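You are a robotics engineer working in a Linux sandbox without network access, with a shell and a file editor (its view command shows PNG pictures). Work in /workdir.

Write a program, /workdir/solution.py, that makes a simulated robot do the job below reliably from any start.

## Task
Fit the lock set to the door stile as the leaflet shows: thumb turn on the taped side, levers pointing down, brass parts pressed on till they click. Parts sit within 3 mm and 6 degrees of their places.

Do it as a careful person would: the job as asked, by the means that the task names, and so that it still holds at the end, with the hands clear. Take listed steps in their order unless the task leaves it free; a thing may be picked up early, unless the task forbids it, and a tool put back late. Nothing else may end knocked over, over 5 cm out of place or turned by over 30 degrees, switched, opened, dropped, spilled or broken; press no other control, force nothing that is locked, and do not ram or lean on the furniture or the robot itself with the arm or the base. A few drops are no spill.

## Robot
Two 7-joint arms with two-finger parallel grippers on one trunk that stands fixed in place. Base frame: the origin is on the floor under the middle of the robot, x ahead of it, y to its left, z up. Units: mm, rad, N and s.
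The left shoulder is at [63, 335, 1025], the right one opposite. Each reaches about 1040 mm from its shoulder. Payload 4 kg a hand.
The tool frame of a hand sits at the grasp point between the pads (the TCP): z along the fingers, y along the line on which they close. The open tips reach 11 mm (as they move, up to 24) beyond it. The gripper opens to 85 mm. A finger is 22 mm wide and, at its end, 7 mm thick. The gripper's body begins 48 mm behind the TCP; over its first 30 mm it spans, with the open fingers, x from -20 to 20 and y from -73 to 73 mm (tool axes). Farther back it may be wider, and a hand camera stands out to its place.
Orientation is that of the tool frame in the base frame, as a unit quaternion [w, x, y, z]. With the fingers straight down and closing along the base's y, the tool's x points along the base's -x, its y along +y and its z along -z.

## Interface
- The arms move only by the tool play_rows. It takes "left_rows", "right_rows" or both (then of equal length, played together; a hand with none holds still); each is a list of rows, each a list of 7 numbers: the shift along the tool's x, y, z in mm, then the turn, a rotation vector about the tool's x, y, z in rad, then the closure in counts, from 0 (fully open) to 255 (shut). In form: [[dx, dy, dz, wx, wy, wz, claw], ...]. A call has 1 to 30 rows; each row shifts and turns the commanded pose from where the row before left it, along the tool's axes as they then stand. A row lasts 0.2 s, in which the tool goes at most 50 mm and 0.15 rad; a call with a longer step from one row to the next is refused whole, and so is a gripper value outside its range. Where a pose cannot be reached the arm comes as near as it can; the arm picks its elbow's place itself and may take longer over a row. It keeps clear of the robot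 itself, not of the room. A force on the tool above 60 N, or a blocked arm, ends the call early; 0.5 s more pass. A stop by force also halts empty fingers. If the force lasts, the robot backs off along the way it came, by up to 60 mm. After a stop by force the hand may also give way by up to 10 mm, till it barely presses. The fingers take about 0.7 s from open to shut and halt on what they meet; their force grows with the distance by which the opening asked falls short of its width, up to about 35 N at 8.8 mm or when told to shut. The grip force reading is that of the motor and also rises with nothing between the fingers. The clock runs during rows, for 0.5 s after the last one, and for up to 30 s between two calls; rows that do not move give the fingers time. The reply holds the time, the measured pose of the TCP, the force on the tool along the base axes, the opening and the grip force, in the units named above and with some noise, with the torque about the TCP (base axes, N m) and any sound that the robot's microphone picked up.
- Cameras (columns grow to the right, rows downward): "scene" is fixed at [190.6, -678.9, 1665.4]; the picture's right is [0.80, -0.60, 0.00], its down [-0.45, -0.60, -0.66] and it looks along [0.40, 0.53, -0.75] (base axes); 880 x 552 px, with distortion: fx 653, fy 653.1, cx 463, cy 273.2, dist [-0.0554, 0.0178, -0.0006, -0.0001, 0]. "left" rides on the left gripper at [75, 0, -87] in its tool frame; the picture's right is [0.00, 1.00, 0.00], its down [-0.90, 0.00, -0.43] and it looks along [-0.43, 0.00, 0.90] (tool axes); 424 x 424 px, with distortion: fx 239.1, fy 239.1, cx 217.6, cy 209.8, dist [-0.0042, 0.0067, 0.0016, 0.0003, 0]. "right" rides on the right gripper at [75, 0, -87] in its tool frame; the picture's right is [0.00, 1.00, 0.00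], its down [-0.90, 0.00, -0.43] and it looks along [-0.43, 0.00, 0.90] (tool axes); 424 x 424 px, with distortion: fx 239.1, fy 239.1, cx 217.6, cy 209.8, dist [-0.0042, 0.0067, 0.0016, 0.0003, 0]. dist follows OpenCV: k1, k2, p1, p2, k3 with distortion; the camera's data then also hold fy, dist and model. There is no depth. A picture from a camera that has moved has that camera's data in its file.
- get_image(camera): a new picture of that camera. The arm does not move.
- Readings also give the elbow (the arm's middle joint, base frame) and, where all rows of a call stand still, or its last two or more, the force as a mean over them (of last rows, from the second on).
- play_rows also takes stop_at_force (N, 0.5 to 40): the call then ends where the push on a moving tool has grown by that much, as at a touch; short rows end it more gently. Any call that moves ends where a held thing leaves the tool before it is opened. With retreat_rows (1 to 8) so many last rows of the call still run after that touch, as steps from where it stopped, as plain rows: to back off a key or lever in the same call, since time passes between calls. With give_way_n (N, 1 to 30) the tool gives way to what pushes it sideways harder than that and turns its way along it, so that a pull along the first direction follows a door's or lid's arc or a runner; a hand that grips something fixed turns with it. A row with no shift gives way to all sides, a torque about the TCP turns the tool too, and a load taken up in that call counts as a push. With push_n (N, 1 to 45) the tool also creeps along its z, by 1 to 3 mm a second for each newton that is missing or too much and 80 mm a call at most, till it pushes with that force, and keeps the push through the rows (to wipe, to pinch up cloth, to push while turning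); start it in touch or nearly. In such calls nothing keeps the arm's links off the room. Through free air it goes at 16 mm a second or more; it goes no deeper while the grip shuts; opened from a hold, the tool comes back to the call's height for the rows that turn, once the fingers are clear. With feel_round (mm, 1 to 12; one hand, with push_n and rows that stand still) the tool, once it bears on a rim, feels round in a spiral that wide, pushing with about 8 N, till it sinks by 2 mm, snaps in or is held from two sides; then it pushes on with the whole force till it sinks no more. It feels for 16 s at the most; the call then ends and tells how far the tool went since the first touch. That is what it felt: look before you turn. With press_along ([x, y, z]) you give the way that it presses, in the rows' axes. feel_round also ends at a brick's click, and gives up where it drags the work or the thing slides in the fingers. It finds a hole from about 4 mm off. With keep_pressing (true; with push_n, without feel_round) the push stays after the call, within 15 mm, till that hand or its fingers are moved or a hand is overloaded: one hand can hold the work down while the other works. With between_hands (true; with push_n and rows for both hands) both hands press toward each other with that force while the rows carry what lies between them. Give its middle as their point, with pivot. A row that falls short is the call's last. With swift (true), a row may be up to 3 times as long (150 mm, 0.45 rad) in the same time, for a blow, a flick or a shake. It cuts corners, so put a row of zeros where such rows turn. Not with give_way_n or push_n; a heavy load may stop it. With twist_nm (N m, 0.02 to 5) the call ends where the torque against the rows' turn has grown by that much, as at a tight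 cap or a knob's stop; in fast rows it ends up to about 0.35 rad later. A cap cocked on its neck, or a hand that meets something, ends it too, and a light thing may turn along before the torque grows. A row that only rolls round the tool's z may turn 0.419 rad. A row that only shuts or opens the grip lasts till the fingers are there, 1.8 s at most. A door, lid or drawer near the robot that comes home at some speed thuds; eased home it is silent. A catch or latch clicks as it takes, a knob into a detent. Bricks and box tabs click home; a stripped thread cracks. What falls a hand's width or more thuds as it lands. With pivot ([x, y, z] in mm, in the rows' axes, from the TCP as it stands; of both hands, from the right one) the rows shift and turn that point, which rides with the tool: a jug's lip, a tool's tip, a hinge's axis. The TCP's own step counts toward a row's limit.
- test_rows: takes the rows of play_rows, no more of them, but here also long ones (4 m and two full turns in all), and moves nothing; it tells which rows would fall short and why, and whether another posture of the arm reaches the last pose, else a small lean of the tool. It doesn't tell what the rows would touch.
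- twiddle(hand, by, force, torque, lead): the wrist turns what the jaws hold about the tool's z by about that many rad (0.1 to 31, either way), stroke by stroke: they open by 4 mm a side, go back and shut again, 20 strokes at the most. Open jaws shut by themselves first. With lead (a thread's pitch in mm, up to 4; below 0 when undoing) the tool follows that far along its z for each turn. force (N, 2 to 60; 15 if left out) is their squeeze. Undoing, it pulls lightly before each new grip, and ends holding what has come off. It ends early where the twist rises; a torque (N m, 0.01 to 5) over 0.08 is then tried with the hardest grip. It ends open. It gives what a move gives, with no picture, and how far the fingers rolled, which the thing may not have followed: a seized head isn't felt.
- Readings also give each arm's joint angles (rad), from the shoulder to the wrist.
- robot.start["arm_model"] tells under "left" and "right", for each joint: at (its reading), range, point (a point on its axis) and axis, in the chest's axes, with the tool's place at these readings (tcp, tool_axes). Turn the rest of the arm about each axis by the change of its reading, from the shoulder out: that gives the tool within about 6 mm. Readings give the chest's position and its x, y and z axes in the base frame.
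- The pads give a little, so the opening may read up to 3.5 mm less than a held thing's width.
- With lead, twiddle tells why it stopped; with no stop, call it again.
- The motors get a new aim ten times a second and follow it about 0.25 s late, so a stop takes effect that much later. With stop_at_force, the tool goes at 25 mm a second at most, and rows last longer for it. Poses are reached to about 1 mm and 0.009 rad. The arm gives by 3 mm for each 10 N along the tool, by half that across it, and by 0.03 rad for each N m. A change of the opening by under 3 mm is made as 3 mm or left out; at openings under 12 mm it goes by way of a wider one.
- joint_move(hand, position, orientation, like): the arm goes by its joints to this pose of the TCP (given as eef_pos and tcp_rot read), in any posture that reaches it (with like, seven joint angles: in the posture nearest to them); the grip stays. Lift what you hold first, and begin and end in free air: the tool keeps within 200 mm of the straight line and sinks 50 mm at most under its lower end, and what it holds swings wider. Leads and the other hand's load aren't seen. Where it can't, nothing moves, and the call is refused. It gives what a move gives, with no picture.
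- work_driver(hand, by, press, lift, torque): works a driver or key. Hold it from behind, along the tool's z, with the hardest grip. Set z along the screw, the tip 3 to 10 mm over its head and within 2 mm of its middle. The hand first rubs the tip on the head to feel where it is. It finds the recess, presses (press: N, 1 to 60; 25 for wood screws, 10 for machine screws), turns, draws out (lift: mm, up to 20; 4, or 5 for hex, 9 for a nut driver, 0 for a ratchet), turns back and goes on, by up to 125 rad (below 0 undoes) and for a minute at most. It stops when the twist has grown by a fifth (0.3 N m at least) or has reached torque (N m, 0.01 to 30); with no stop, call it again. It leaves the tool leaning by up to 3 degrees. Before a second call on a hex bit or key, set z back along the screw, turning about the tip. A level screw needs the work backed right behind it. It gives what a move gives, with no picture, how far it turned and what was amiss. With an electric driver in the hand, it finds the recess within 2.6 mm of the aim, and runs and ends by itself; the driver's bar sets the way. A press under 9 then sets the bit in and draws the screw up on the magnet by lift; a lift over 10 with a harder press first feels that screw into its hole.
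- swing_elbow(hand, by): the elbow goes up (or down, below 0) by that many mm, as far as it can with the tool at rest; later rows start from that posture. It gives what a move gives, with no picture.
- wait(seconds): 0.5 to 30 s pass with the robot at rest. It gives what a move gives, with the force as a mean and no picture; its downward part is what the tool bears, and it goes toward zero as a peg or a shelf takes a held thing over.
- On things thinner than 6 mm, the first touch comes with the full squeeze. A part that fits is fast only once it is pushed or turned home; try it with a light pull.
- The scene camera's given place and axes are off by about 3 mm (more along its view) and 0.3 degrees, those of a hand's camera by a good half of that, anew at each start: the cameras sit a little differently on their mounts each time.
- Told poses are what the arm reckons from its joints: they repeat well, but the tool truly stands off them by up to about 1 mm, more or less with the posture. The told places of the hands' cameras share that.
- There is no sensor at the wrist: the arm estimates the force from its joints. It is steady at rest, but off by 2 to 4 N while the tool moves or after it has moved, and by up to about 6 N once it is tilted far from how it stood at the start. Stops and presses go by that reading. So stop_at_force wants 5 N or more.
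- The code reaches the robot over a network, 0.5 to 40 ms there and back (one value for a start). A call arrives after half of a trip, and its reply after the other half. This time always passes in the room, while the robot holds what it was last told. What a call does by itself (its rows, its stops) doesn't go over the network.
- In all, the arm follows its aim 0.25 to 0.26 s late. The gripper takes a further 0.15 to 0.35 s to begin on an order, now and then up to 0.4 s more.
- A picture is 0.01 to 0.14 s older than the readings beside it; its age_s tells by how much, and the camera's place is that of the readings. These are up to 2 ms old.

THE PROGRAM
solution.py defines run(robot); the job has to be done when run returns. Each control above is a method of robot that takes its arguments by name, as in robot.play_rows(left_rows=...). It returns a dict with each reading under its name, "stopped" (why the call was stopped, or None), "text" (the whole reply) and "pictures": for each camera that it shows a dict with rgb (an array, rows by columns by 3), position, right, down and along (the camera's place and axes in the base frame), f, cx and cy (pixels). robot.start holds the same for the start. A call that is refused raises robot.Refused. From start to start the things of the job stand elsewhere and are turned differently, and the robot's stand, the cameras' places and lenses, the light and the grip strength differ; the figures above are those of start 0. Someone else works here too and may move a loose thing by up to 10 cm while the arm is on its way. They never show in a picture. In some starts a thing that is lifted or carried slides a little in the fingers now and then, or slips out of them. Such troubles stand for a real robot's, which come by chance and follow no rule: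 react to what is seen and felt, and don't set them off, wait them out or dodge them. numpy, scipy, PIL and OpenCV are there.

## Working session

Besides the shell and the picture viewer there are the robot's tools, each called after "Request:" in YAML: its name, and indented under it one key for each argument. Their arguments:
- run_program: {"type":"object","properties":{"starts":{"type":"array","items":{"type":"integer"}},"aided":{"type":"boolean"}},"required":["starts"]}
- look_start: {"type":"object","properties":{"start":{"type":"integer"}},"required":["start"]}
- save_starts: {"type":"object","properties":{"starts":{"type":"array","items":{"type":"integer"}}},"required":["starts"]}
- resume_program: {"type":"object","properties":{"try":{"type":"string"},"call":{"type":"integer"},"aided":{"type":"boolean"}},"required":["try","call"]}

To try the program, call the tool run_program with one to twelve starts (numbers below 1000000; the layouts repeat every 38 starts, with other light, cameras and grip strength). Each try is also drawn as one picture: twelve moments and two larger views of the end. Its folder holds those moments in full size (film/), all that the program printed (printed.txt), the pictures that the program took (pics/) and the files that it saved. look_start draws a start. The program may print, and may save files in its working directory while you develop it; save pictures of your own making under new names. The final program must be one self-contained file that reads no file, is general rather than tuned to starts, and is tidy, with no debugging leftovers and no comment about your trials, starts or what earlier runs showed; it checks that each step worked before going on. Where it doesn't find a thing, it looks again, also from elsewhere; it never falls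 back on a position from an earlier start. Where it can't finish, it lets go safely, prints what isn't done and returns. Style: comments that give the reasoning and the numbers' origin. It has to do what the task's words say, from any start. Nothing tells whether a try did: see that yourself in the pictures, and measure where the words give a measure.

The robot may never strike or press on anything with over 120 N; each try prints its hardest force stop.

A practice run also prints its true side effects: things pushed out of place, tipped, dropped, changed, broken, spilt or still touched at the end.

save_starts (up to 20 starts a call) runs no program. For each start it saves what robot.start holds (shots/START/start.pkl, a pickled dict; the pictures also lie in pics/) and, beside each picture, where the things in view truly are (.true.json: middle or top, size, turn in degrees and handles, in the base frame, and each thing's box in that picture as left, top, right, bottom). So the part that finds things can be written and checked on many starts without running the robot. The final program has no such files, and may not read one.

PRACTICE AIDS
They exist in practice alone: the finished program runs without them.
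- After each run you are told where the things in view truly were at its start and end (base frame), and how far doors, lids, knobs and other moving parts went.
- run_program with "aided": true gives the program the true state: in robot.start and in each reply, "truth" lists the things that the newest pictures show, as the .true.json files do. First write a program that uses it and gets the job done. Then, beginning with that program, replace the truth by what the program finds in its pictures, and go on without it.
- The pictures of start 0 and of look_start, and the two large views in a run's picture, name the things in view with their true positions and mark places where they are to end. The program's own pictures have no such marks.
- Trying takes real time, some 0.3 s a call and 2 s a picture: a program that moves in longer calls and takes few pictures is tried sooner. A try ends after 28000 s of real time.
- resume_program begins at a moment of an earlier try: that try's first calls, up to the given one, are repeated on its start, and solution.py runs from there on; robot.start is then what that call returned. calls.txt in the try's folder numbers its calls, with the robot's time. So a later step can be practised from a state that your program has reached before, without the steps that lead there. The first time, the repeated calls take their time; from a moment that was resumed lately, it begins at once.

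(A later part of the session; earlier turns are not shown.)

```bash
cd /workdir; cat src/d_models.py; sed -n 1,60p src/f_find.py; cat w/br.py; cat w/log.py
```

```text
# ---------------------------------------------------------------------------
# What the things look like.  Sizes were measured in calibrated pictures.
# ---------------------------------------------------------------------------

BENCH_Z, STILE_TOP = 740.0, 920.0

# The hand camera in the tool frame, as specified; the real one sits 1 to 2 mm off.
MOUNT = aim((75.0, 0.0, -87.4), (-0.4301, 0.0, 0.9028), Y)

# Edges of one open finger and of the palm (tool frame), on which the camera is calibrated.
HAND_EDGES = [
    [(-10.84, 42.72, 5.92), (-10.71, 42.61, -24.88)], [(6.69, 42.76, 11.64), (-5.17, 42.65, 11.40)],
    [(11.28, 48.15, 7.95), (11.09, 41.88, 7.81)], [(10.92, 44.25, 6.15), (11.11, 44.11, -24.97)],
    [(11.08, 49.31, -1.50), (11.14, 49.21, -24.96)], [(11.12, 48.52, -26.05), (11.13, 44.20, -26.05)],
    [(17.60, 30.02, -48.12), (17.60, 20.65, -59.07)], [(11.56, 14.64, -48.88), (11.55, 7.81, -48.87)],
    [(11.09, 6.95, -48.82), (11.07, 0.44, -50.57)], [(11.10, 15.17, -49.10), (11.10, 15.17, -51.14)]]
OPEN_HAND = [Path(*np.multiply(edge, (1, side, 1))) for edge in HAND_EDGES for side in (1, -1)]


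def tip_reach(width):
    """How far the finger tips stand beyond the TCP: they swing on 57 mm links, from 11 to 24 mm."""
    return np.sqrt(57.15 ** 2 - (width / 2 - 4.9) ** 2) - 32.6


def hand_shape(width):
    """What the gripper hides from a camera at an opening."""
    half, tip = width / 2, tip_reach(width)
    parts = [Box((-12, 12), (-16, 16), (-90, -48)), Box((-15, 15), (-40, 40), (-90, -53))]
    for side in (1, -1):
        knuckle = np.array([0, side * (half + 7.8), tip - 44])
        link = aim(knuckle, (0, side * 12.7, -77) - knuckle, X)
        parts += [Box((-11, 11), (side * half, side * (half + 7)), (tip - 38, tip)),
                  Box((-8, 8), (side * (half + 6), side * (half + 14)), (tip - 38, tip - 5)),
                  Box((-18, 18), (-7, 7), (-7, 57), link),
                  Box((-14, 14), (side * (half + 10), side * 75), (-90, tip - 36))]
    return parts


# What else of a hand stands in the way of the other hand's camera: its body, camera and module.
HAND_BODY = [Rod((0, 0, -75), (0, 0, -330), 42), Box((-57, 97), (-23, 23), (-120, -80)),
             Box((0, 80), (-55, 55), (-170, -140))]
WRIST_BALLS = np.array([(0, 0, -230, 39), (0, 0, -265, 39)], float)


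def finger_balls(width):
    """The fingers as balls (x, y, z, radius in the tool frame), for keeping clear."""
    half, tip, balls = width / 2, tip_reach(width), []
    for side in (1, -1):
        balls += [(x, side * (half + 3.5), tip - z, 3.5) for x in (-7.5, 0, 7.5) for z in (3.5, 12, 22, 34)]
        balls += [(0, side * (half + 7), tip - z, 8) for z in (13, 24, 34)]
    return np.array(balls, float)


def palm_balls(width):
    """The rest of the hand: knuckles, body, camera and wrist."""
    half, tip = width / 2, tip_reach(width)
    balls = [(0, 0, z, 39) for z in (-125, -160, -195)] + [(80, 0, -98, 22), (-43, 0, -102, 23), (0, 0, -68, 20)]
    for side in (1, -1):
        balls += [(x, side * (half + y), tip - 47, 9) for x in (-9, 9) for y in (8, 23)]
        balls += [(0, side * 58, -68 - 0.2 * width, 14), (0, side * 28, -80, 20), (57, side * 30, -158, 26)]
    return np.vstack([balls, WRIST_BALLS])


def hand_balls(width):
    return np.vstack([finger_balls(width), palm_balls(width)])


# The stile: origin in the middle of its top, x away from the taped end, the tape on the -y face.
HALF_THICK, BOSS_HEIGHT, BOSS_Z = 22.0, 7.0, -57.0
LEVER_X, TURN_X = -39.0, 39.0
BOSSES = {LEVER_X: (21.5, 6.8), TURN_X: (16.5, 4.9)}  # radius and bore radius
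STILE_WOOD = [Box((-130, 130), (-22, 22), (-180, -6), drawn=False),
              window((-130, 130), (-22, 22), 0), window((-90.6, 90.6), (-12.5, 12.5), 0),
              Path((-124, -22, -105), (-124, -22, 0), (-124, -4, 0), (-98, -4, 0), (-98, -22, 0),
                   (-98, -22, -105), (-124, -22, -105))]
for _side in (1, -1):
    STILE_WOOD += [Box((-130, 130), (_side * 12.5, _side * 22), (-7, 0), drawn=False),
                   Box((_side * 90.6, _side * 130), (-22, 22), (-7, 0), drawn=False),
                   Path((-130, _side * 22, 0), (-130, _side * 22, -180)),
                   Path((130, _side * 22, 0), (130, _side * 22, -180))]
MORTISE = [window((-62.4, 62.4), (-7.8, 7.8), -6)]


def seat(side, x):
    """The frame on a face (side 1 or -1) at a boss, in the stile's frame: z outward, x up."""
    return aim((x, side * HALF_THICK, BOSS_Z), side * Y, Z)


def boss(side, x):
    radius, bore = BOSSES[x]
    foot, face = apply(seat(side, x), [(0, 0, 0), (0, 0, BOSS_HEIGHT)])
    return [Rod(foot, face, radius, rims=(1,)), Ring(face, Y, bore)]


STILE = STILE_WOOD + MORTISE + [piece for s in (1, -1) for x in BOSSES for piece in boss(s, x)]

BENCH = Box((-250, 450), (-675, 675), (-220, -180))
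# The wall to the right of the bench, and the one behind it with the bench's back board.
WALLS = [Box((-1000, 600), (-900, -700), (-900, 900)), Box((470, 600), (-900, 900), (-900, 900)),
         Box((430, 470), (-675, 675), (-180, -90))]
BRACKETS = [Box((x - 21, x + 21), ys, zs) for x in (-100, 100)
            for ys, zs in (((-47, 47), (-180, -175)), ((-25, 25), (-180, -143)))]

# The leaflet: origin under the middle of its lower edge, x toward its easel.
SHEET_FRAME = turn(Y, 32 * DEG)
LEAFLET = [Box((0, 2), (-212, 212), (0, 305), SHEET_FRAME), Box((0, 300), (-212, 212), (0, 2), drawn=False)]

# The rest for the faceplate and the spindles, and the lock's holder: origins on the bench.
REST = [Box((-85, 85), (-60, 60), (0, 8))] + [Box((-85, 85), (18 * s, 26 * s), (8, 20)) for s in (1, -1)]
HOLDER = [Box((-75, 75), (8 * s, 30 * s), (0, 40)) for s in (1, -1)]

# Lock and faceplate: origin in the middle of the plate's top, x toward the dead bolt.
LOCK = [Box((-89.5, 89.5), (-11.8, 11.8), (-3, 0)), Box((22.8, 54.8), (-4.8, 4.8), (0, 20)),
        window((-49.5, -27.5), (-6, 6), 0), Box((-49.5, -27.5), (-6, 6), (0, 5), drawn=False),
        Box((-61, 61), (-7, 7), (-81, -3))]
HUBS = [Path(*[(x + half * i, 7 * side, BOSS_Z + 3 + half * j) for i, j in ((1, 1), (1, -1), (-1, -1), (-1, 1), (1, 1))])
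        for x, half in ((LEVER_X, 4.5), (TURN_X, 3.5)) for side in (1, -1)]
FACEPLATE = [Box((-89.5, 89.5), (-12, 12), (-3, 0)),
             window((-50.2, -27.3), (-6.4, 6.4), 0), window((22.4, 55.5), (-5.1, 5.1), 0)]

# Spindles: origin in the middle, z along them.
LONG_SPINDLE = [Box((-4, 4), (-4, 4), (-52.5, 52.5))]
SHORT_SPINDLE = [Box((-3, 3), (-3, 3), (-36.5, 36.5))]

# Parts for the faces: origin in the middle of the back, z outward, x up once they are fitted.
ROSE = [Rod((0, 0, 0), (0, 0, 9.4), 25.1), Ring((0, 0, 10), Z, 6.3)]
INDICATOR = [Rod((0, 0, 0), (0, 0, 9.2), 20.1), Rod((0, 0, 9), (0, 0, 20.6), 11.8, rims=(1,)),
             Ring((0, 0, 21), Z, 9.3)]
THUMB_TURN = [Rod((0, 0, 0), (0, 0, 9.2), 20.1), Rod((0, 0, 9), (0, 0, 19.6), 8.8, rims=(1,)),
              Box((-14.7, 14.7), (-3.8, 3.8), (19.6, 36.3))]
NECK = 48.2  # from the lever's socket to the axis of its handle
LEVER = [Rod((0, 0, 0), (0, 0, 38), 9.4, rims=(0,)), Rod((-11, 0, NECK), (-100, 0, NECK), 9.4, rims=(1,)),
         Rod((0, 0, 36), (-13, 0, NECK + 1), 9.4, drawn=False)]


# ---------------------------------------------------------------------------
# Finding.  Colour tells roughly where a thing may lie, its edges tell exactly.
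# ---------------------------------------------------------------------------

def ramp(values, low, high):
    """0 at `low`, 1 at `high`."""
    return np.clip((values - low) / (high - low), 0, 1)


def level_grid(xs, ys, z):
    return np.stack([*np.meshgrid(xs, ys), np.full((len(ys), len(xs)), float(z))], -1)


def spaced(points, count):
    """Some of the points, each as far as can be from those before it."""
    chosen, far = [], -np.linalg.norm(points - points.mean(0), axis=1)
    for _ in range(count):
        chosen.append(points[far.argmax()])
        away = np.linalg.norm(points - chosen[-1], axis=1)
        far = away if len(chosen) == 1 else np.minimum(far, away)
    return np.array(chosen)


def edge_points(model):
    return np.vstack([points for solid in model for points, _ in solid.edges(1e3 * (X + Y + Z), 3.0)])


def tints(rgb):
    """Warmth (red over blue) and yellowness (green over both); shade hardly changes them."""
    red, green, blue = np.moveaxis(np.log(rgb + 10), -1, 0)
    blue = np.where(rgb[..., 2] > 248, np.maximum(blue, 2 * green - red), blue)  # glare cuts blue off first
    return np.stack([red - blue, 2 * green - red - blue], -1)


def on_bench(stile, points, margin):
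    """Which points lie over the bench, at least `margin` from its edges."""
    level = apply(inv(stile), points)[..., :2]
    return np.all((level > BENCH.low[:2] + margin) & (level < BENCH.high[:2] - margin), axis=-1)


class Chart:
    """A view laid flat on the bench, with what its colours say.

    Against the blue bench, steel has a warmth of 0.15 to 0.3, the more the bluer the bench comes
    out, and wood at least 0.2 above that.  Yellowness is 0 for steel, 0.07 for wood, up to 0.5 for
    brass and under -0.15 for red.  The maps hold 1 for yes, -1 for no and 0 where the bench isn't seen.
    """

    CELL = 2.0

    def __init__(self, view, stile, screens):
        self.view, self.screens = view, screens
        self.corner = stile[:2, 3] - (500, 800)
        points = level_grid(*(self.corner[i] + np.arange(0, size, self.CELL) for i, size in enumerate((1100, 1600))), BENCH_Z)
        self.seen = on_bench(stile, points, 5)
        self.seen[self.seen] = view.sees(points[self.seen], screens)
        tint = tints(view.colours(view.project(points)))
        shown = tint[self.seen] if self.seen.any() else np.zeros((1, 2))
        bench = np.median(shown[shown[:, 0] <= np.percentile(shown[:, 0], 10) + 0.06], axis=0)
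        warmth, yellow = np.moveaxis(tint - bench, -1, 0)
from dev import *
import glob
res={}
def brassy(view, T):
    probes = apply(T, circle(shift(z=5), 16, 4)[0])
    t = tints(view.colours(view.project(probes[None])))[0]
    return round(float(np.percentile(t[:,1], 75)),2), round(float(np.percentile(t[:,0],75)),2)
for f in sorted(glob.glob('/workdir/runs/0[235][028]_*/cases.pkl')):
    run,st=f.split('/')[-2].split('_start')
    if run not in ('050','032','028'): continue
    lg=Log(run,st)
    for c in pickle.load(open(f,'rb')):
        if c['f']=='out' and c['kind'] in('rose','indicator','thumb turn'):
            v=lg[c['pic']]; s=fit(STILE,v.d['stile'],[v],(2,2,2,.1,.1,.5),reach=5)[0]
            res.setdefault(c['kind'],[]).append((brassy(v,s@c['place']),run,st,c['pic'],c['out'] if c['out']=='lost' else round(float(c['out']),1)))
for k,r in res.items(): r.sort(); print(k,len(r)); print(*r[:13 if k=='rose' else 4],sep='\n')


# ======== development logging (never part of the final program) ========
import time as _time, pickle as _pickle, traceback as _tb, builtins as _b
np.set_printoptions(precision=1, suppress=True, linewidth=200)
_LOG = open("log.txt", "w"); _S = {"n": 0, "depth": 0, "rig": None, "pics": [], "job": None}
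def L(*a):
    r = _S["rig"]
    _b.print("%4d %5.0f %s" % (_S["n"], r.reading["time"] if r else 0, " " * _S["depth"]) + " ".join(str(x) for x in a), file=_LOG, flush=True)
def print(*a):
    L("PRINT", *a); _b.print("[%d]" % _S["n"], *a)
def _d(D): return "%s %s" % (D[:3, 3], rotvec(D) / DEG)
def _wrap(cls, name, before=None, after=None):
    f = getattr(cls, name)
    def g(*a, **k):
        if before: L(name, before(*a, **k))
        _S["depth"] += 1
        try: r = f(*a, **k)
        finally: _S["depth"] -= 1
        if after: L(name, "->", after(r, *a, **k))
        return r
    setattr(cls, name, g)
_order = Rig.order
def _order2(self, arm, control, **a):
    _S["rig"] = self; _S["n"] += 1
    try: return _order(self, arm, control, **a)
    except self.robot.Refused as e: _S["n"] -= 1; L("REFUSED", str(e)[:40], arm.name, np.round(arm.joints,2).tolist(), np.round(a.get("like", 0),2).tolist(), np.round(arm.other.joints,2).tolist()); raise
    finally:
        r = self.reading
        if r.get("truth"): _S["truth"] = r["truth"]
        if r.get("heard") or (r.get("stopped") and "as was asked" not in r["stopped"]): L("#", arm.name, control, r.get("heard"), r.get("stopped"))
        if "feel_round" in a: L("#", [l for l in r["text"].split("\n") if not l.startswith(("left_", "right_", "chest", "time", "stops so"))])
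Rig.order = _order2
_picture = Rig.picture
def _picture2(self, c):
    _S["rig"] = self; _S["n"] += 1; r = self.robot.get_image(camera=c); _S["truth"] = r.get("truth"); return r["pictures"][c]
Rig.picture = _picture2
_view = Arm.view
def _view2(self, p):
    v = _view(self, p); job = _S["job"]; v.n = len(_S["pics"])
    _S["pics"].append(dict(n=_S["n"], arm=self.name, frame=v.frame, tool=v.screens[0][1], width=self.width, stile=job.bench.stile, truth=_S.get("truth"),
        parts=[(q.kind.name, q.at, q.held if q.arm is self else None, q.place) for q in job.bench.parts]))
    _pickle.dump(_S["pics"], open("views.pkl", "wb")); return v
Arm.view = _view2
def _truth(part):
    t = [q for q in (_S.get("truth") or []) if isinstance(q, dict) and q.get("name", "").endswith(part.kind.name)]
    return [(q["centre"], q["yaw"], q["tilt"]) for q in t]
def _grip(p): return "%s w%.0f #%d" % (p.arm.name, p.grip.width, p.kind.grips.index(p.grip)) if p.arm else "-"
_wrap(Job, "do", lambda s, st: "======== " + st.title + " cpu %.0f" % _time.process_time())
_wrap(Bench, "survey", None, lambda r, s: "%s leaflet %s " % (_d(s.stile), None if s.leaflet is None else s.leaflet[:2, 3]) + " ".join("%s%s" % (p.kind.name, None if p.at is None else p.spot[:2, 3]) for p in s.parts))
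_wrap(Bench, "find", lambda s, p: p.last, lambda r, s, p: (p.spot[:2, 3], (p.kind.lies + p.kind.falls).index(p.lie), _truth(p)))
_wrap(Bench, "refresh", None, lambda r, s, v, p, anew: ("pic%d" % v.n, None if p.at is None else (p.spot[:3, 3], round(yaw_of(p.spot) / DEG)), _truth(p)))
_sighting = Bench.sighting
def _sighting2(self, kind, lie, chart, spot, twins):
    r = _sighting(self, kind, lie, chart, spot, twins)
    if r[1] > 0.2 or _S["depth"] > 2: L("sight", kind.name, (kind.lies + kind.falls).index(lie), r[0][:2, 3], "%.2f" % r[1])
    return r
Bench.sighting = _sighting2
_wrap(Planner, "pick", None, lambda r, s, at: r and "%.1f %s #%d z%s" % (r[0], r[1].name, s.kind.grips.index(r[2]), r[3][:3, 2]))
_wrap(Job, "pick", lambda s, p, pl: "", lambda r, s, p, pl: _grip(p))
_wrap(Job, "grasp", None, lambda r, s, p, arm, g, at: "width %.1f F%s off %s" % (arm.width, arm.force, _d(p.held @ g.T)))
_C={'lock':(0,0,-30),'faceplate':(0,0,-1.5),'long spindle':(0,0,0),'short spindle':(0,0,0),'indicator':(0,0,10.5),'thumb turn':(0,0,18.2),'rose':(0,0,5),'lever':(-45,0,29)}
_S["cases"]=[]
def _case(**k): _S["cases"].append(k); _pickle.dump(_S["cases"], open("cases.pkl", "wb"))
def _near(part, p):
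    t = _truth(part); return min(t, key=lambda t: np.linalg.norm(t[0] - p)) if t else None
_hp = held_pose
def held_pose(part, view, tool, slack, screens):
    r = _hp(part, view, tool, slack, screens); held = inv(tool) @ r; c = _C[part.kind.name]; t = _near(part, apply(r, c))
    _case(f="held", pic=view.n, kind=part.kind.name, width=part.grip.width, armw=part.arm.width, held=part.held, tool=tool, at=part.arm.at, slack=slack, stile=screens[0][1] if screens else None, truth=t, out=held, nominal=inv(part.grip.T))
    L("held_pose pic%d w%.1f off %s %s" % (view.n, part.arm.width, _d(held @ part.grip.T), _S["fits"]), "" if t is None else "err %s tilt %s/%.0f" % (apply(inv(part.arm.at), t[0]) - apply(held, c), t[2], np.arccos(np.clip(r[2, 2], -1, 1)) / DEG))
    return r
_so = stands_out
def stands_out(bench, part):
    r = "lost"
    try: r = _so(bench, part); return r
    finally:
        t = _near(part, part.last); n = len(_S["pics"]) - 1
        _case(f="out", pic=n, kind=part.kind.name, place=part.place, truth=t, out=r, hands=[(a.name, a.at, a.width) for a in bench.rig.arms])
        L("stands_out pic%d %s %s %s" % (n, r if r == "lost" else round(r, 1), _S["fits"], t))
_si = stile_in
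def stile_in(bench, views, screens=()):
    r = _si(bench, views, screens); L("sight stile pic%d %s %s" % (views[-1].n, _d(r), _S["fits"][-1])); return r
_wrap(Job, "centre_spindle", lambda s, p, pl: _state(p.arm), lambda r, s, p, pl: _state(p.arm))
for _n in ("hand_over", "set_down", "back_up", "secure", "recover"): _wrap(Job, _n, lambda *a: "")
def _ins(s, p, st, goal): _S["goal"] = (s, p, goal); return _grip(p)
_wrap(Job, "insert", _ins)
_lu = Job.line_up
def _lu2(s, p, goal): _S["place"] = _lu(s, p, goal); return _S["place"]
Job.line_up = _lu2
def _state(arm):
    s, p, goal = _S.get("goal") or (None, None, None)
    if p is None or p.arm is not arm or "place" not in _S: return "%s at %s F%s w%.1f" % (arm.name, arm.at[:3, 3], arm.force - arm.idle_force, arm.width)
    G = _S["place"]
    sp = [(q["name"][0], q["centre"][1]) for q in (_S.get("truth") or []) if isinstance(q, dict) and "spindle" in q["name"] and abs(q["centre"][2] - 863) < 3]
    return "%s F%s w%.1f %s" % (_d(inv(G) @ arm.at @ p.held), (arm.force - arm.idle_force) @ G[:3, :3], arm.width, sp)
_wrap(Arm, "creep", None, lambda r, arm, *a: "%s %s" % (r, _state(arm)))
_wrap(Arm, "push", None, lambda r, arm, way, f: "%s %s" % (f, _state(arm)))
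_wrap(Arm, "rub", None, lambda r, arm, way, f, **k: "%s %s %s" % (f, k or "", _state(arm)))
_wrap(Arm, "tare", None, lambda r, arm: "%s %s" % (arm.idle_force, _state(arm)))
_wrap(Arm, "travel", None, lambda r, arm, T, then=(), ask=True: "%s %s q%s" % (arm.name, T[:3, 3].round(), arm.joints))
_fit = fit
def fit(*a, **k):
    r = _fit(*a, **k); _S["fits"] = (_S.get("fits") or [])[-1:] + [round(r[1], 2)]; return r
_init = Job.__init__
def _init2(self, robot): _S["job"] = self; _init(self, robot); _S["rig"] = self.rig
Job.__init__ = _init2
_run = run
def run(robot):
    try: _run(robot)
    except Exception: L(_tb.format_exc()); _b.print(_tb.format_exc()[-600:])
    L("END", [(q["name"], q["centre"]) for q in _S.get("truth") or []])
    _b.print("time", _S["rig"].reading["time"], "calls", _S["n"], "cpu %.0f" % _time.process_time())
```

```bash
cd /workdir; cp -r src src_bak10; grep -n "button" src/*.py w/log.py w/mock.py | cut -c1-170; grep -n "^def circle" -A8 src/*.py; grep -n "^def aim" -A8 src/a_geom.py; grep -n "def colours" -A8 src/c_vision.py; grep -n "def project" -A12 src/c_vision.py; sed -n 255,275p runs/050_start526/calls.txt | cut -c1-140; grep -n "faceplate" -A22 runs/050_start526/log.txt | grep -v sight | sed -n 1,60p | cut -c1-150 | tail -32
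```

```text
src/g_parts.py:47:    button: where its outer side is pressed, and at what opening
src/g_parts.py:54:                 button=None, clicks=True, peek=0.0, least=0.45):
src/g_parts.py:56:        self.entry, self.short, self.button, self.clicks, self.peek, self.least = entry, short, button, clicks, peek, least
src/g_parts.py:105:                entry=HALF_THICK + BOSS_HEIGHT + half + 5, short=short, button=((0, 0, half), 0), clicks=False, least=0.55)
src/g_parts.py:154:             entry=90, button=((0, 0, 0), 0), clicks=False, peek=60, least=0.25),
src/g_parts.py:162:             entry=25, short=8, button=((-5, 0, 0), 0), least=0.5),
src/g_parts.py:166:             entry=20, button=((0, 0, 21), 0), least=0.35),
src/g_parts.py:171:             entry=20, button=((0, 0, 36.3), 0), least=0.35),
src/g_parts.py:174:             entry=37, button=((0, 0, 10), 20)),
src/g_parts.py:179:             entry=28, button=((-2, 0, 57), 0), least=0.3),
src/i_plan.py:145:    """The arm and the tool's pose (stile's frame) for the finger tips on the button of a part at `frame`."""
src/i_plan.py:146:    point, width = part.kind.button
src/j_job.py:145:        """Creep with the finger tips up to the button of a part at `frame` (stile's frame), and `beyond`.
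src/j_job.py:157:        arm.open_to(part.kind.button[1])
src/c_vision.py:17:def circle(frame, radius, step):
src/c_vision.py-18-    """Points and tangents round the z axis of `frame`."""
src/c_vision.py-19-    t = np.linspace(0, 2 * np.pi, max(12, int(2 * np.pi * radius / step)), endpoint=False)
src/c_vision.py-20-    out = np.column_stack([np.cos(t), np.sin(t), 0 * t])
src/c_vision.py-21-    return apply(frame, radius * out), np.cross(Z, out) @ frame[:3, :3].T
src/c_vision.py-22-
src/c_vision.py-23-
src/c_vision.py-24-def slab(origin, way, low, high):
src/c_vision.py-25-    """The stretch of each ray origin + t * way that lies between two parallel planes."""
46:def aim(at, z, x):
47-    """The pose at `at` whose z axis is `z` and whose x axis lies nearest to `x`."""
48-    z = unit(z)
49-    x = unit(x - z * np.dot(x, z))
50-    return pose(at, np.column_stack([x, np.cross(z, x), z]))
51-
52-
53-def inv(T):
54-    return pose(-T[:3, :3].T @ T[:3, 3], T[:3, :3].T)
151:    def colours(self, pixels):
152-        pixels = np.asarray(pixels, np.float32)
153-        return cv2.remap(self.rgb, pixels[..., 0], pixels[..., 1], cv2.INTER_LINEAR,
154-                         borderMode=cv2.BORDER_REPLICATE)
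155-
156-    def sees(self, points, screens=()):
157-        pixels = self.project(points)
158-        seen = np.all((pixels > 3) & (pixels < np.array(self.rgb.shape[1::-1]) - 4), axis=-1)
159-        for model, T in self.screens + list(screens):
139:    def project(self, points):
140-        """Pixels of base-frame points; what lies behind or far beside the camera lands outside."""
141-        q = apply(inv(self.frame), points)
142-        depth = np.maximum(q[..., 2], 1e-3)
143-        x, y = np.clip(q[..., 0] / depth, -2, 2), np.clip(q[..., 1] / depth, -2, 2)
144-        k1, k2, p1, p2, k3 = self.lens
145-        r = x * x + y * y
146-        bulge = 1 + r * (k1 + r * (k2 + r * k3))
147-        u = x * bulge + 2 * p1 * x * y + p2 * (r + 2 * x * x)
148-        v = y * bulge + 2 * p2 * x * y + p1 * (r + 2 * y * y)
149-        return np.stack([u, v], -1) * self.focal + self.centre
150-
151-    def colours(self, pixels):
255 411.1 s play_rows
256 412.0 s play_rows
257 412.0 s get_image
258 413.8 s play_rows
259 415.3 s play_rows
260 416.2 s play_rows
261 417.1 s play_rows
262 418.0 s play_rows
263 418.9 s play_rows
264 419.8 s play_rows
265 420.8 s play_rows
266 421.7 s play_rows
267 422.6 s play_rows
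268 423.7 s play_rows
269 425.4 s play_rows
270 427.6 s play_rows
271 430.3 s play_rows
272 436.4 s play_rows
273 438.4 s play_rows
274 441.1 s play_rows
275 443.4 s play_rows
104- 105   198   creep -> False [-0.3 -0.1 13.3] [-0.   0.2  0.1] F[-1.8 -1.2  2.7] w5.9 [('s', 33.0)]
105- 108   202  secure 
106- 110   206   travel -> right [660. -93. 866.] q[-0.4  1.3 -0.7  1.2 -0.7  1.1  2.1]
108- 120   216   tare -> [-2.2 -1.1  0.2] right at [657.9 -39.  865.7] F[0. 0. 0.] w0.0
109- 121   218   creep -> False right at [657.6 -11.9 866.1] F[ 1.6 -1.3  0. ] w0.0
110- 131   228  secure 
--
122- 141   254   refresh -> ('pic22', (array([ 614.7, -369.4,  740.2]), 69), [([614.0, -368.0, 764.0], -111.0, 0)])
126- 145   258   refresh -> ('pic23', (array([ 614.8, -368.8,  740.5]), 69), [([614.0, -368.0, 764.0], -111.0, 0)])
127- 147   263   creep -> False right at [ 634.8 -315.9  782.8] F[-0.9  1.9 -1.5] w20.5
128- 150   266   grasp -> width 7.9 F[-3.2  0.9 -1.3] off [-0.3  0.  -0.5] [0.  0.2 0. ]
129- 152   269  pick -> right w8 #0
130- 152   269  insert right w8 #0
131- 154   281   travel -> right [ 582. -148.  882.] q[-0.4  0.9 -0.9  1.5  0.2  0.9  1.2]
132- 160   294   travel -> left [430. -69. 869.] q[ 1.4  1.2 -0.   1.7  1.5  1.5  2.6]
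135- 165   296   held_pose pic26 w7.9 off [1.3 0.  1.1] [-0.   0.3  0. ] [0.63, 0.63] err [-1.2 -0.1 -1.5] tilt 0/90
138- 170   299   held_pose pic28 w7.9 off [2.  0.  1.7] [-0.   0.2 -0. ] [0.68, 0.68] err [-2.3 -0.3 -1.5] tilt 0/90
139- 180   309   tare -> [-0.4 -0.5  0.3] [-0.3  0.3 88.2] [-0.   0.1  0.5] F[0. 0. 0.] w7.9 [('l', -40.0), ('s', 50.0)]
140- 181   313   creep -> False [-1.  -0.4  4.8] [0.1 0.1 0.5] F[-1.1 -0.3  3.1] w7.9 [('l', 43.0), ('s', 50.0)]
141- 184   318  secure 
142- 187   325   travel -> right [ 582. -109.  866.] q[-0.4  1.1 -0.4  1.5 -1.1  1.2  2.5]
144- 192   330   tare -> [-2.4 -2.2 -1.3] right at [580.3 -46.6 866.2] F[0. 0. 0.] w0.0
145- 193   332   creep -> False right at [580.1 -28.9 866. ] F[ 1.2 -0.1  0.9] w0.0
146- 195   334  secure 
--
150: 199   341 do ======== faceplate cpu 29
151- 199   341  pick 
152- 199   341   pick -> 0.6 right #5 z[ 0.1  0.2 -1. ]
153- 200   347   travel -> left [ 380.  390. 1150.] q[-1.4  0.2 -1.5  1.5  0.2  1.6  2.5]
154- 203   352   travel -> right [ 674. -382.  899.] q[ 0.   0.8  0.5  1.1 -0.7  1.3  1.8]
157- 205   353   refresh -> ('pic31', (array([ 669.7, -387.8,  740.2]), 69), [([670.0, -389.0, 761.0], -21.0, 0)])
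159- 209   358   refresh -> ('pic32', (array([ 669.8, -388. ,  740.1]), 69), [([670.0, -389.0, 761.0], -21.0, 0)])
```

```bash
cd /workdir; cat src/h_bench.py
```

```text
# ---------------------------------------------------------------------------
# Keeping track of what is where.
# ---------------------------------------------------------------------------

# Points on the bench (stile's frame) to look at: the two sides first, then what those views miss.
LOOKOUTS = [(0, 240), (0, -240), (-170, 70), (-170, -70), (190, 130), (150, -110), (-110, 440), (-110, -440),
            (190, 400), (120, -400)]


def look_down(arm, point, distance, screens, steepness=90):
    """A view of a point on the bench, from as near that angle (degrees) as the arm comfortably gets."""
    eyes = [(rise, eye) for rise, eye in eyes_round(point, distance, (90, 78, 66, 54))
            if not any(hidden(model, T, eye, point[None] + 10 * Z, grow=15)[0] for model, T in screens)]
    arm.face(point, [(0.03 * abs(steepness - rise) + (steepness < 90) * arm.rig.chance.uniform(), eye) for rise, eye in eyes])
    return arm.look()


class Bench:
    def __init__(self, rig):
        self.rig, self.room = rig, rig.room
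        kinds = make_kinds()
        self.parts = [Part(kinds[name]) for name in [*kinds, "rose", "lever"]]
        self.stile = self.leaflet = None

    def all(self, name):
        return [part for part in self.parts if part.kind.name == name]

    def fitted(self, but=None):
        return [(part.kind.model, self.stile @ part.place) for part in self.parts if part.place is not None and part is not but]

    def screens(self, but=None):
        """What may hide the bench."""
        return [(STILE + BRACKETS, self.stile)] + self.fitted(but) + ([] if self.leaflet is None else [(LEAFLET, self.leaflet)])

    def chart(self, view):
        return Chart(view, self.stile, self.screens())

    def lay(self, part, lie, spot):
        """Note that a part lies at a spot."""
        part.lie, part.at, part.last = lie, spot @ lie.T, spot[:3, 3]
        self.room.put(part, part.kind.model, part.at)
        if lie is self.all("lock")[0].kind.lies[0]:
            self.room.put("holder", HOLDER, spot)

    def forget(self, part):
        part.at = None
        self.room.remove(part)

    def fix(self, part, place):
        """Note that a part is at its place (stile's frame)."""
        part.arm, part.place, part.last = None, place, apply(self.stile, place[:3, 3])
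        self.room.put(part, part.kind.model, self.stile @ place)

    def unfix(self, part):
        part.place, part.disturbed, part.misses = None, True, 0
        part.clicked = part.pressed = part.done = False
        self.room.remove(part)

    def missing(self):
        return [part for part in self.parts if part.at is None and part.arm is None and part.place is None]

    def survey(self):
        """Find the stile, the leaflet and the parts."""
        pictures = self.rig.reading["pictures"]
        for arm in self.rig.arms:
            arm.calibrate(pictures[arm.name])
        # Until the bench has been seen, the hands stay above the tallest thing on it, the leaflet.
        self.room.put("unseen", [Box((250, 2000), (-2000, 2000), (0, 1010))], np.eye(4))
        views = [View(pictures["scene"])] + [arm.view(pictures[arm.name]) for arm in self.rig.arms]
        self.stile, share = find_stile(views)
        for arm in self.rig.arms:
            if share < 0.33:
                views = [look_down(arm, np.array([580, 100 * arm.side - 80, BENCH_Z]), 520, [])]
                self.stile, share = find_stile(views)
                arm.park()
        if share < 0.33:
            raise Trouble("the stile wasn't found")
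        self.room.put("fixed", STILE + BRACKETS + WALLS, self.stile)
        self.room.put("bench", [Box((-2000, 2000), (-2000, 2000), (0, BENCH_Z))], np.eye(4))
        self.room.top = apply(self.stile, (BENCH.low + BENCH.high) / 2)[:2], (BENCH.high - BENCH.low)[:2] / 2
        views = [self.look_out(x, y) for x, y in LOOKOUTS[:2]]
        self.stile = scan(STILE, self.stile, views, spread(10, 10, 0, 2, [turn(Z, a * DEG) for a in range(-3, 4)]))
        self.stile = fit(STILE, self.stile, views, (3, 3, 0.3, 0.05, 0.05, 2), reach=4)[0]
        self.room.put("fixed", STILE + BRACKETS + WALLS, self.stile)
        self.leaflet = find_leaflet([self.chart(view) for view in views + [View(self.rig.picture("scene"))]], self.stile)
        if self.leaflet is not None:
            self.room.put("leaflet", LEAFLET, self.leaflet)
        self.room.remove("unseen")
        self.spot(self.missing(), [self.chart(view) for view in views])
        self.search(self.missing(), LOOKOUTS[2:])

    def look_out(self, x, y, distance=520, steepness=90):
        arm = self.rig.arm(y)
        if np.linalg.norm(arm.other.at[:2, 3] - apply(self.stile, (x, y, 0))[:2]) < 300:
            arm.other.park()
        return look_down(arm, apply(self.stile, (x, y, -180)), distance, self.screens(), steepness)

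    def search(self, parts, lookouts, steepness=90):
        """Look from place after place till the parts are found."""
        for x, y in lookouts:
            parts = [part for part in parts if part.at is None]
            if not parts:
                return
            try:
                self.spot(parts, [self.chart(self.look_out(x, y, 420, steepness))])
            except Trouble:
                continue

    def find(self, part):
        """Look for a lost part, first where it was last, and then all over again aslant, out of the glare."""
        lookouts, part.disturbed = LOOKOUTS, True
        if part.last is not None:
            last = np.clip(apply(inv(self.stile), part.last)[:2], (-200, -600), (250, 600))
            last[1] = np.copysign(max(abs(last[1]), 70), last[1])  # beside the stile, not on it
            self.search([part], [last])
            lookouts = [last] + sorted(LOOKOUTS, key=lambda point: np.linalg.norm(point - last))
        for steepness in (66, 90):
            self.search([part], lookouts, steepness)
        if part.at is None:
            raise Trouble("it wasn't found")

    def sighting(self, kind, lie, chart, spot, twins):
        """Measure a thing at a spot; the red knob is what tells the indicator from the thumb turn."""
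        spot, score = lie.measure(chart, spot, twins)
        if lie is kind.lies[0] and kind.name in ("indicator", "thumb turn"):
            red = chart.read("red", apply(spot, circle(shift(z=21), 4, 2)[0])).mean() > 0
            score *= red == (kind.name == "indicator")
        return spot, score

    def is_taken(self, lie, spot, but):
        """Whether another part is known to lie there."""
        probes = apply(spot, lie.inner) - 2 * Z
        return any(hidden(part.kind.model, part.at, 1e6 * Z, probes * (1, 1, 0) + BENCH_Z * Z, grow=2).mean() > 0.3
                   for part in self.parts if part.at is not None and part is not but and part.kind.grips and but.kind.grips)

    def spot(self, parts, charts):
        """Give places to those of the parts that the charts show, the surest sightings first."""
        sightings = []
        for kind in {part.kind.name: part.kind for part in parts}.values():
            lies = dict.fromkeys(lie for part in parts if part.kind is kind for lie in part.lies)
            for lie, chart in itertools.product(lies, charts):
                for guess in lie.guesses(chart, 4):
                    spot, score = self.sighting(kind, lie, chart, guess, lie.twins)
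                    if score > kind.least:
                        doubt = 0.7 if lie.stand and any(part.doubted for part in parts if part.kind is kind) else 1
                        sightings.append((score * lie.odds(chart, spot) * doubt, spot, kind, lie))
        parts = list(parts)
        for _, spot, kind, lie in sorted(sightings, key=lambda sighting: -sighting[0]):
            part = next((part for part in parts if part.kind is kind), None)
            if part and not self.is_taken(lie, spot, part):
                self.lay(part, lie, spot)
                parts.remove(part)

    def refresh(self, view, wanted, anew):
        """Measure the parts that a close view shows; any may have been moved meanwhile.

        With `anew`, the wanted part's way of lying is decided afresh, as it is seen better now.
        Without, the fingers are about to hide it, and a poorer score will do.
        """
        chart, moved = self.chart(view), []
        for part in self.parts:
            if part.at is not None and (part is wanted or part.lie.shown(chart, part.spot) > 0.8):
                twins = part.lie.twins if anew and part is wanted else (0,)
                spot, score = self.sighting(part.kind, part.lie, chart, part.spot, twins)
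                if score > part.kind.least * (1 if anew else 0.7) and not (anew and part is wanted and (part.disturbed or part.doubted)):
                    self.lay(part, part.lie, spot)
                else:
                    moved.append(part)
        if wanted in moved:
            self.forget(wanted)
            wanted.disturbed = True
        self.spot(moved, [chart])

    def free_spots(self, part, lie):
        """Spots where a part could lie with room round it, by places, the easiest for both arms first."""
        places = apply(self.stile, level_grid(np.arange(-205, 150, 35), np.arange(-420, 421, 35), -180).reshape(-1, 3))
        places[:, 2] = BENCH_Z
        for place in places[np.argsort(cdist(places, [arm.shoulder for arm in self.rig.arms]).max(1))]:
            spots = np.array([pose(place) @ roll for roll in rolls(12)])
            balls = np.array([placed(spot @ lie.T, part.kind.balls) for spot in spots])
            yield spots[(self.room.gap(balls, skip=[part, "bench"]) > 20) & on_bench(self.stile, balls[..., :3], 25).all(1)]
```

```bash
cd /workdir/w; cat var.py; cat build.sh; cat ed.py; sed -n '/======== faceplate/,/END/p' ../runs/050_start526/log.txt | grep -v "sight" | sed -n 14,44p | cut -c1-150
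```

```text
# ---- dev: vary the second lever's fitting after pops ----
_S["pops"] = 0
_mp = Job.mind_pops
def _mp2(self, sp):
    _S["pops"] += "pop" in self.rig.sounds
    return _mp(self, sp)
Job.mind_pops = _mp2
_cs = Job.centre_spindle
def _cs2(self, lever, place):
    if _S["pops"] == 1: L("VAR no centring"); lever.arm.glide(lever.brought(place, 2), step=2); return
    return _cs(self, lever, place)
Job.centre_spindle = _cs2
_wi = Planner.way_in
def _wi2(self, arm, grip):
    i = self.kind.grips.index(grip)
    if self.kind.name == "lever" and ((_S["pops"] == 2 and i not in (0, 1)) or (_S["pops"] == 3 and i not in (4, 5))): return None
    return _wi(self, arm, grip)
Planner.way_in = _wi2
#!/bin/bash
# build.sh [experiment.py]: concatenates the sources, plus an experiment that overrides run()
cd /workdir; cat src/[a-z]_*.py "$@" > solution.py; python3 -m py_compile solution.py
def sub(path, old, new, count=1):
    path='/workdir/src/'+path if '/' not in path else path
    s=open(path).read(); assert old in s,(path,old[:60]); open(path,'w').write(s.replace(old,new,count))
def between(path, a, b, new):
    path='/workdir/src/'+path if '/' not in path else path
    s=open(path).read(); i=s.index(a); j=s.index(b,i) if b else len(s); open(path,'w').write(s[:i]+new+s[j:])
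 234   391   held_pose pic35 w24.1 off [-0.7  0.  -0.7] [0.  0.3 0. ] [0.6, 0.6] err [-0.9  0.1  0.5] tilt 0/0
 239   394   held_pose pic37 w24.1 off [-0.7 -0.   0.1] [ 0.   0.3 -0. ] [0.61, 0.61] err [-0.8  0.9 -0.4] tilt 0/0
 249   404   tare -> [-1.5 -0.4 -1.2] [ 0.2 -0.2 24.6] [ 0.1 -0.3 -0.1] F[0. 0. 0.] w24.1 [('l', 49.0), ('s', 50.0)]
 250   405   creep -> False [ 0.  -0.   8.4] [ 0.1 -0.3 -0.1] F[-0.   0.4  0.9] w24.1 [('l', 49.0), ('s', 50.0)]
 253   409  secure 
 255   411   travel -> right [ 613.   51. 1027.] q[ 1.   0.8  0.8  0.8 -0.4  1.4 -0.4]
 268   424   tare -> [-0.3 -1.2  0.4] right at [614.2  51.  966.6] F[0. 0. 0.] w0.0
 269   425   creep -> False right at [614.4  51.6 948.1] F[-1.   1.3  9.1] w0.0
 270   428   push -> 24 right at [614.1  51.  948.3] F[-2.4  1.   4.5] w0.0
 271   430   push -> 38 right at [614.1  50.6 947.3] F[-9.5 -3.7 30.5] w0.0
 272   436   rub -> 10 {'circling': 2.5} right at [614.9  51.4 947.8] F[-0.5 -0.3 10. ] w0.0
 273   438   push -> 24 right at [614.5  51.4 948.1] F[-1.7 -0.8  4.4] w0.0
 274   441   push -> 38 right at [614.5  51.3 947.5] F[-8.9 -5.4 30. ] w0.0
 275   443  secure 
 276   444   travel -> left [623. 242. 922.] q[-0.8  1.5 -1.   1.2 -0.4  1.3  2.1]
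 278   445   stands_out pic39 1.4 [0.64, 0.64] ([620.0, 51.0, 921.0], -90.0, 5)
 280   448   travel -> right [ 613.   51. 1027.] q[ 0.9  0.8  0.7  0.8 -0.4  1.4 -0.4]
 286   454   tare -> [ 0.2 -0.4  0.5] right at [614.1  51.  966.2] F[0. 0. 0.] w0.0
 287   455   creep -> False right at [614.1  51.  948. ] F[-2.7 -0.4  4.9] w0.0
 288   458   push -> 24 right at [614.   51.  948.2] F[-2.3 -0.7  1. ] w0.0
 289   461   push -> 38 right at [614.1  51.2 947.4] F[-11.3  -5.3  29.7] w0.0
 290   467   rub -> 10 {'circling': 2.5} right at [615.3  51.2 947.4] F[-2.8 -0.7  9.7] w0.0
 291   469   push -> 24 right at [614.9  51.2 948.2] F[-2.5 -0.2  1.5] w0.0
 292   472   push -> 38 right at [614.7  51.1 947.3] F[-10.6  -5.1  29.6] w0.0
 293   474  secure 
 294   475   travel -> left [623. 242. 922.] q[-0.8  1.5 -1.   1.2 -0.4  1.3  2.1]
 296   476   stands_out pic41 1.1 [0.65, 0.65] ([620.0, 51.0, 921.0], -90.0, 5)
 298   478   travel -> right [ 613.   51. 1027.] q[ 0.9  0.8  0.7  0.8 -0.4  1.4 -0.4]
 309   489   tare -> [-0.5  0.3  1.4] right at [614.   51.8 966.3] F[0. 0. 0.] w0.0
 310   490   creep -> False right at [614.4  51.7 948.2] F[ 0.8 -1.   5.8] w0.0
 311   493   push -> 24 right at [614.2  51.4 947.4] F[-4.5 -4.1 22.1] w0.0
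```

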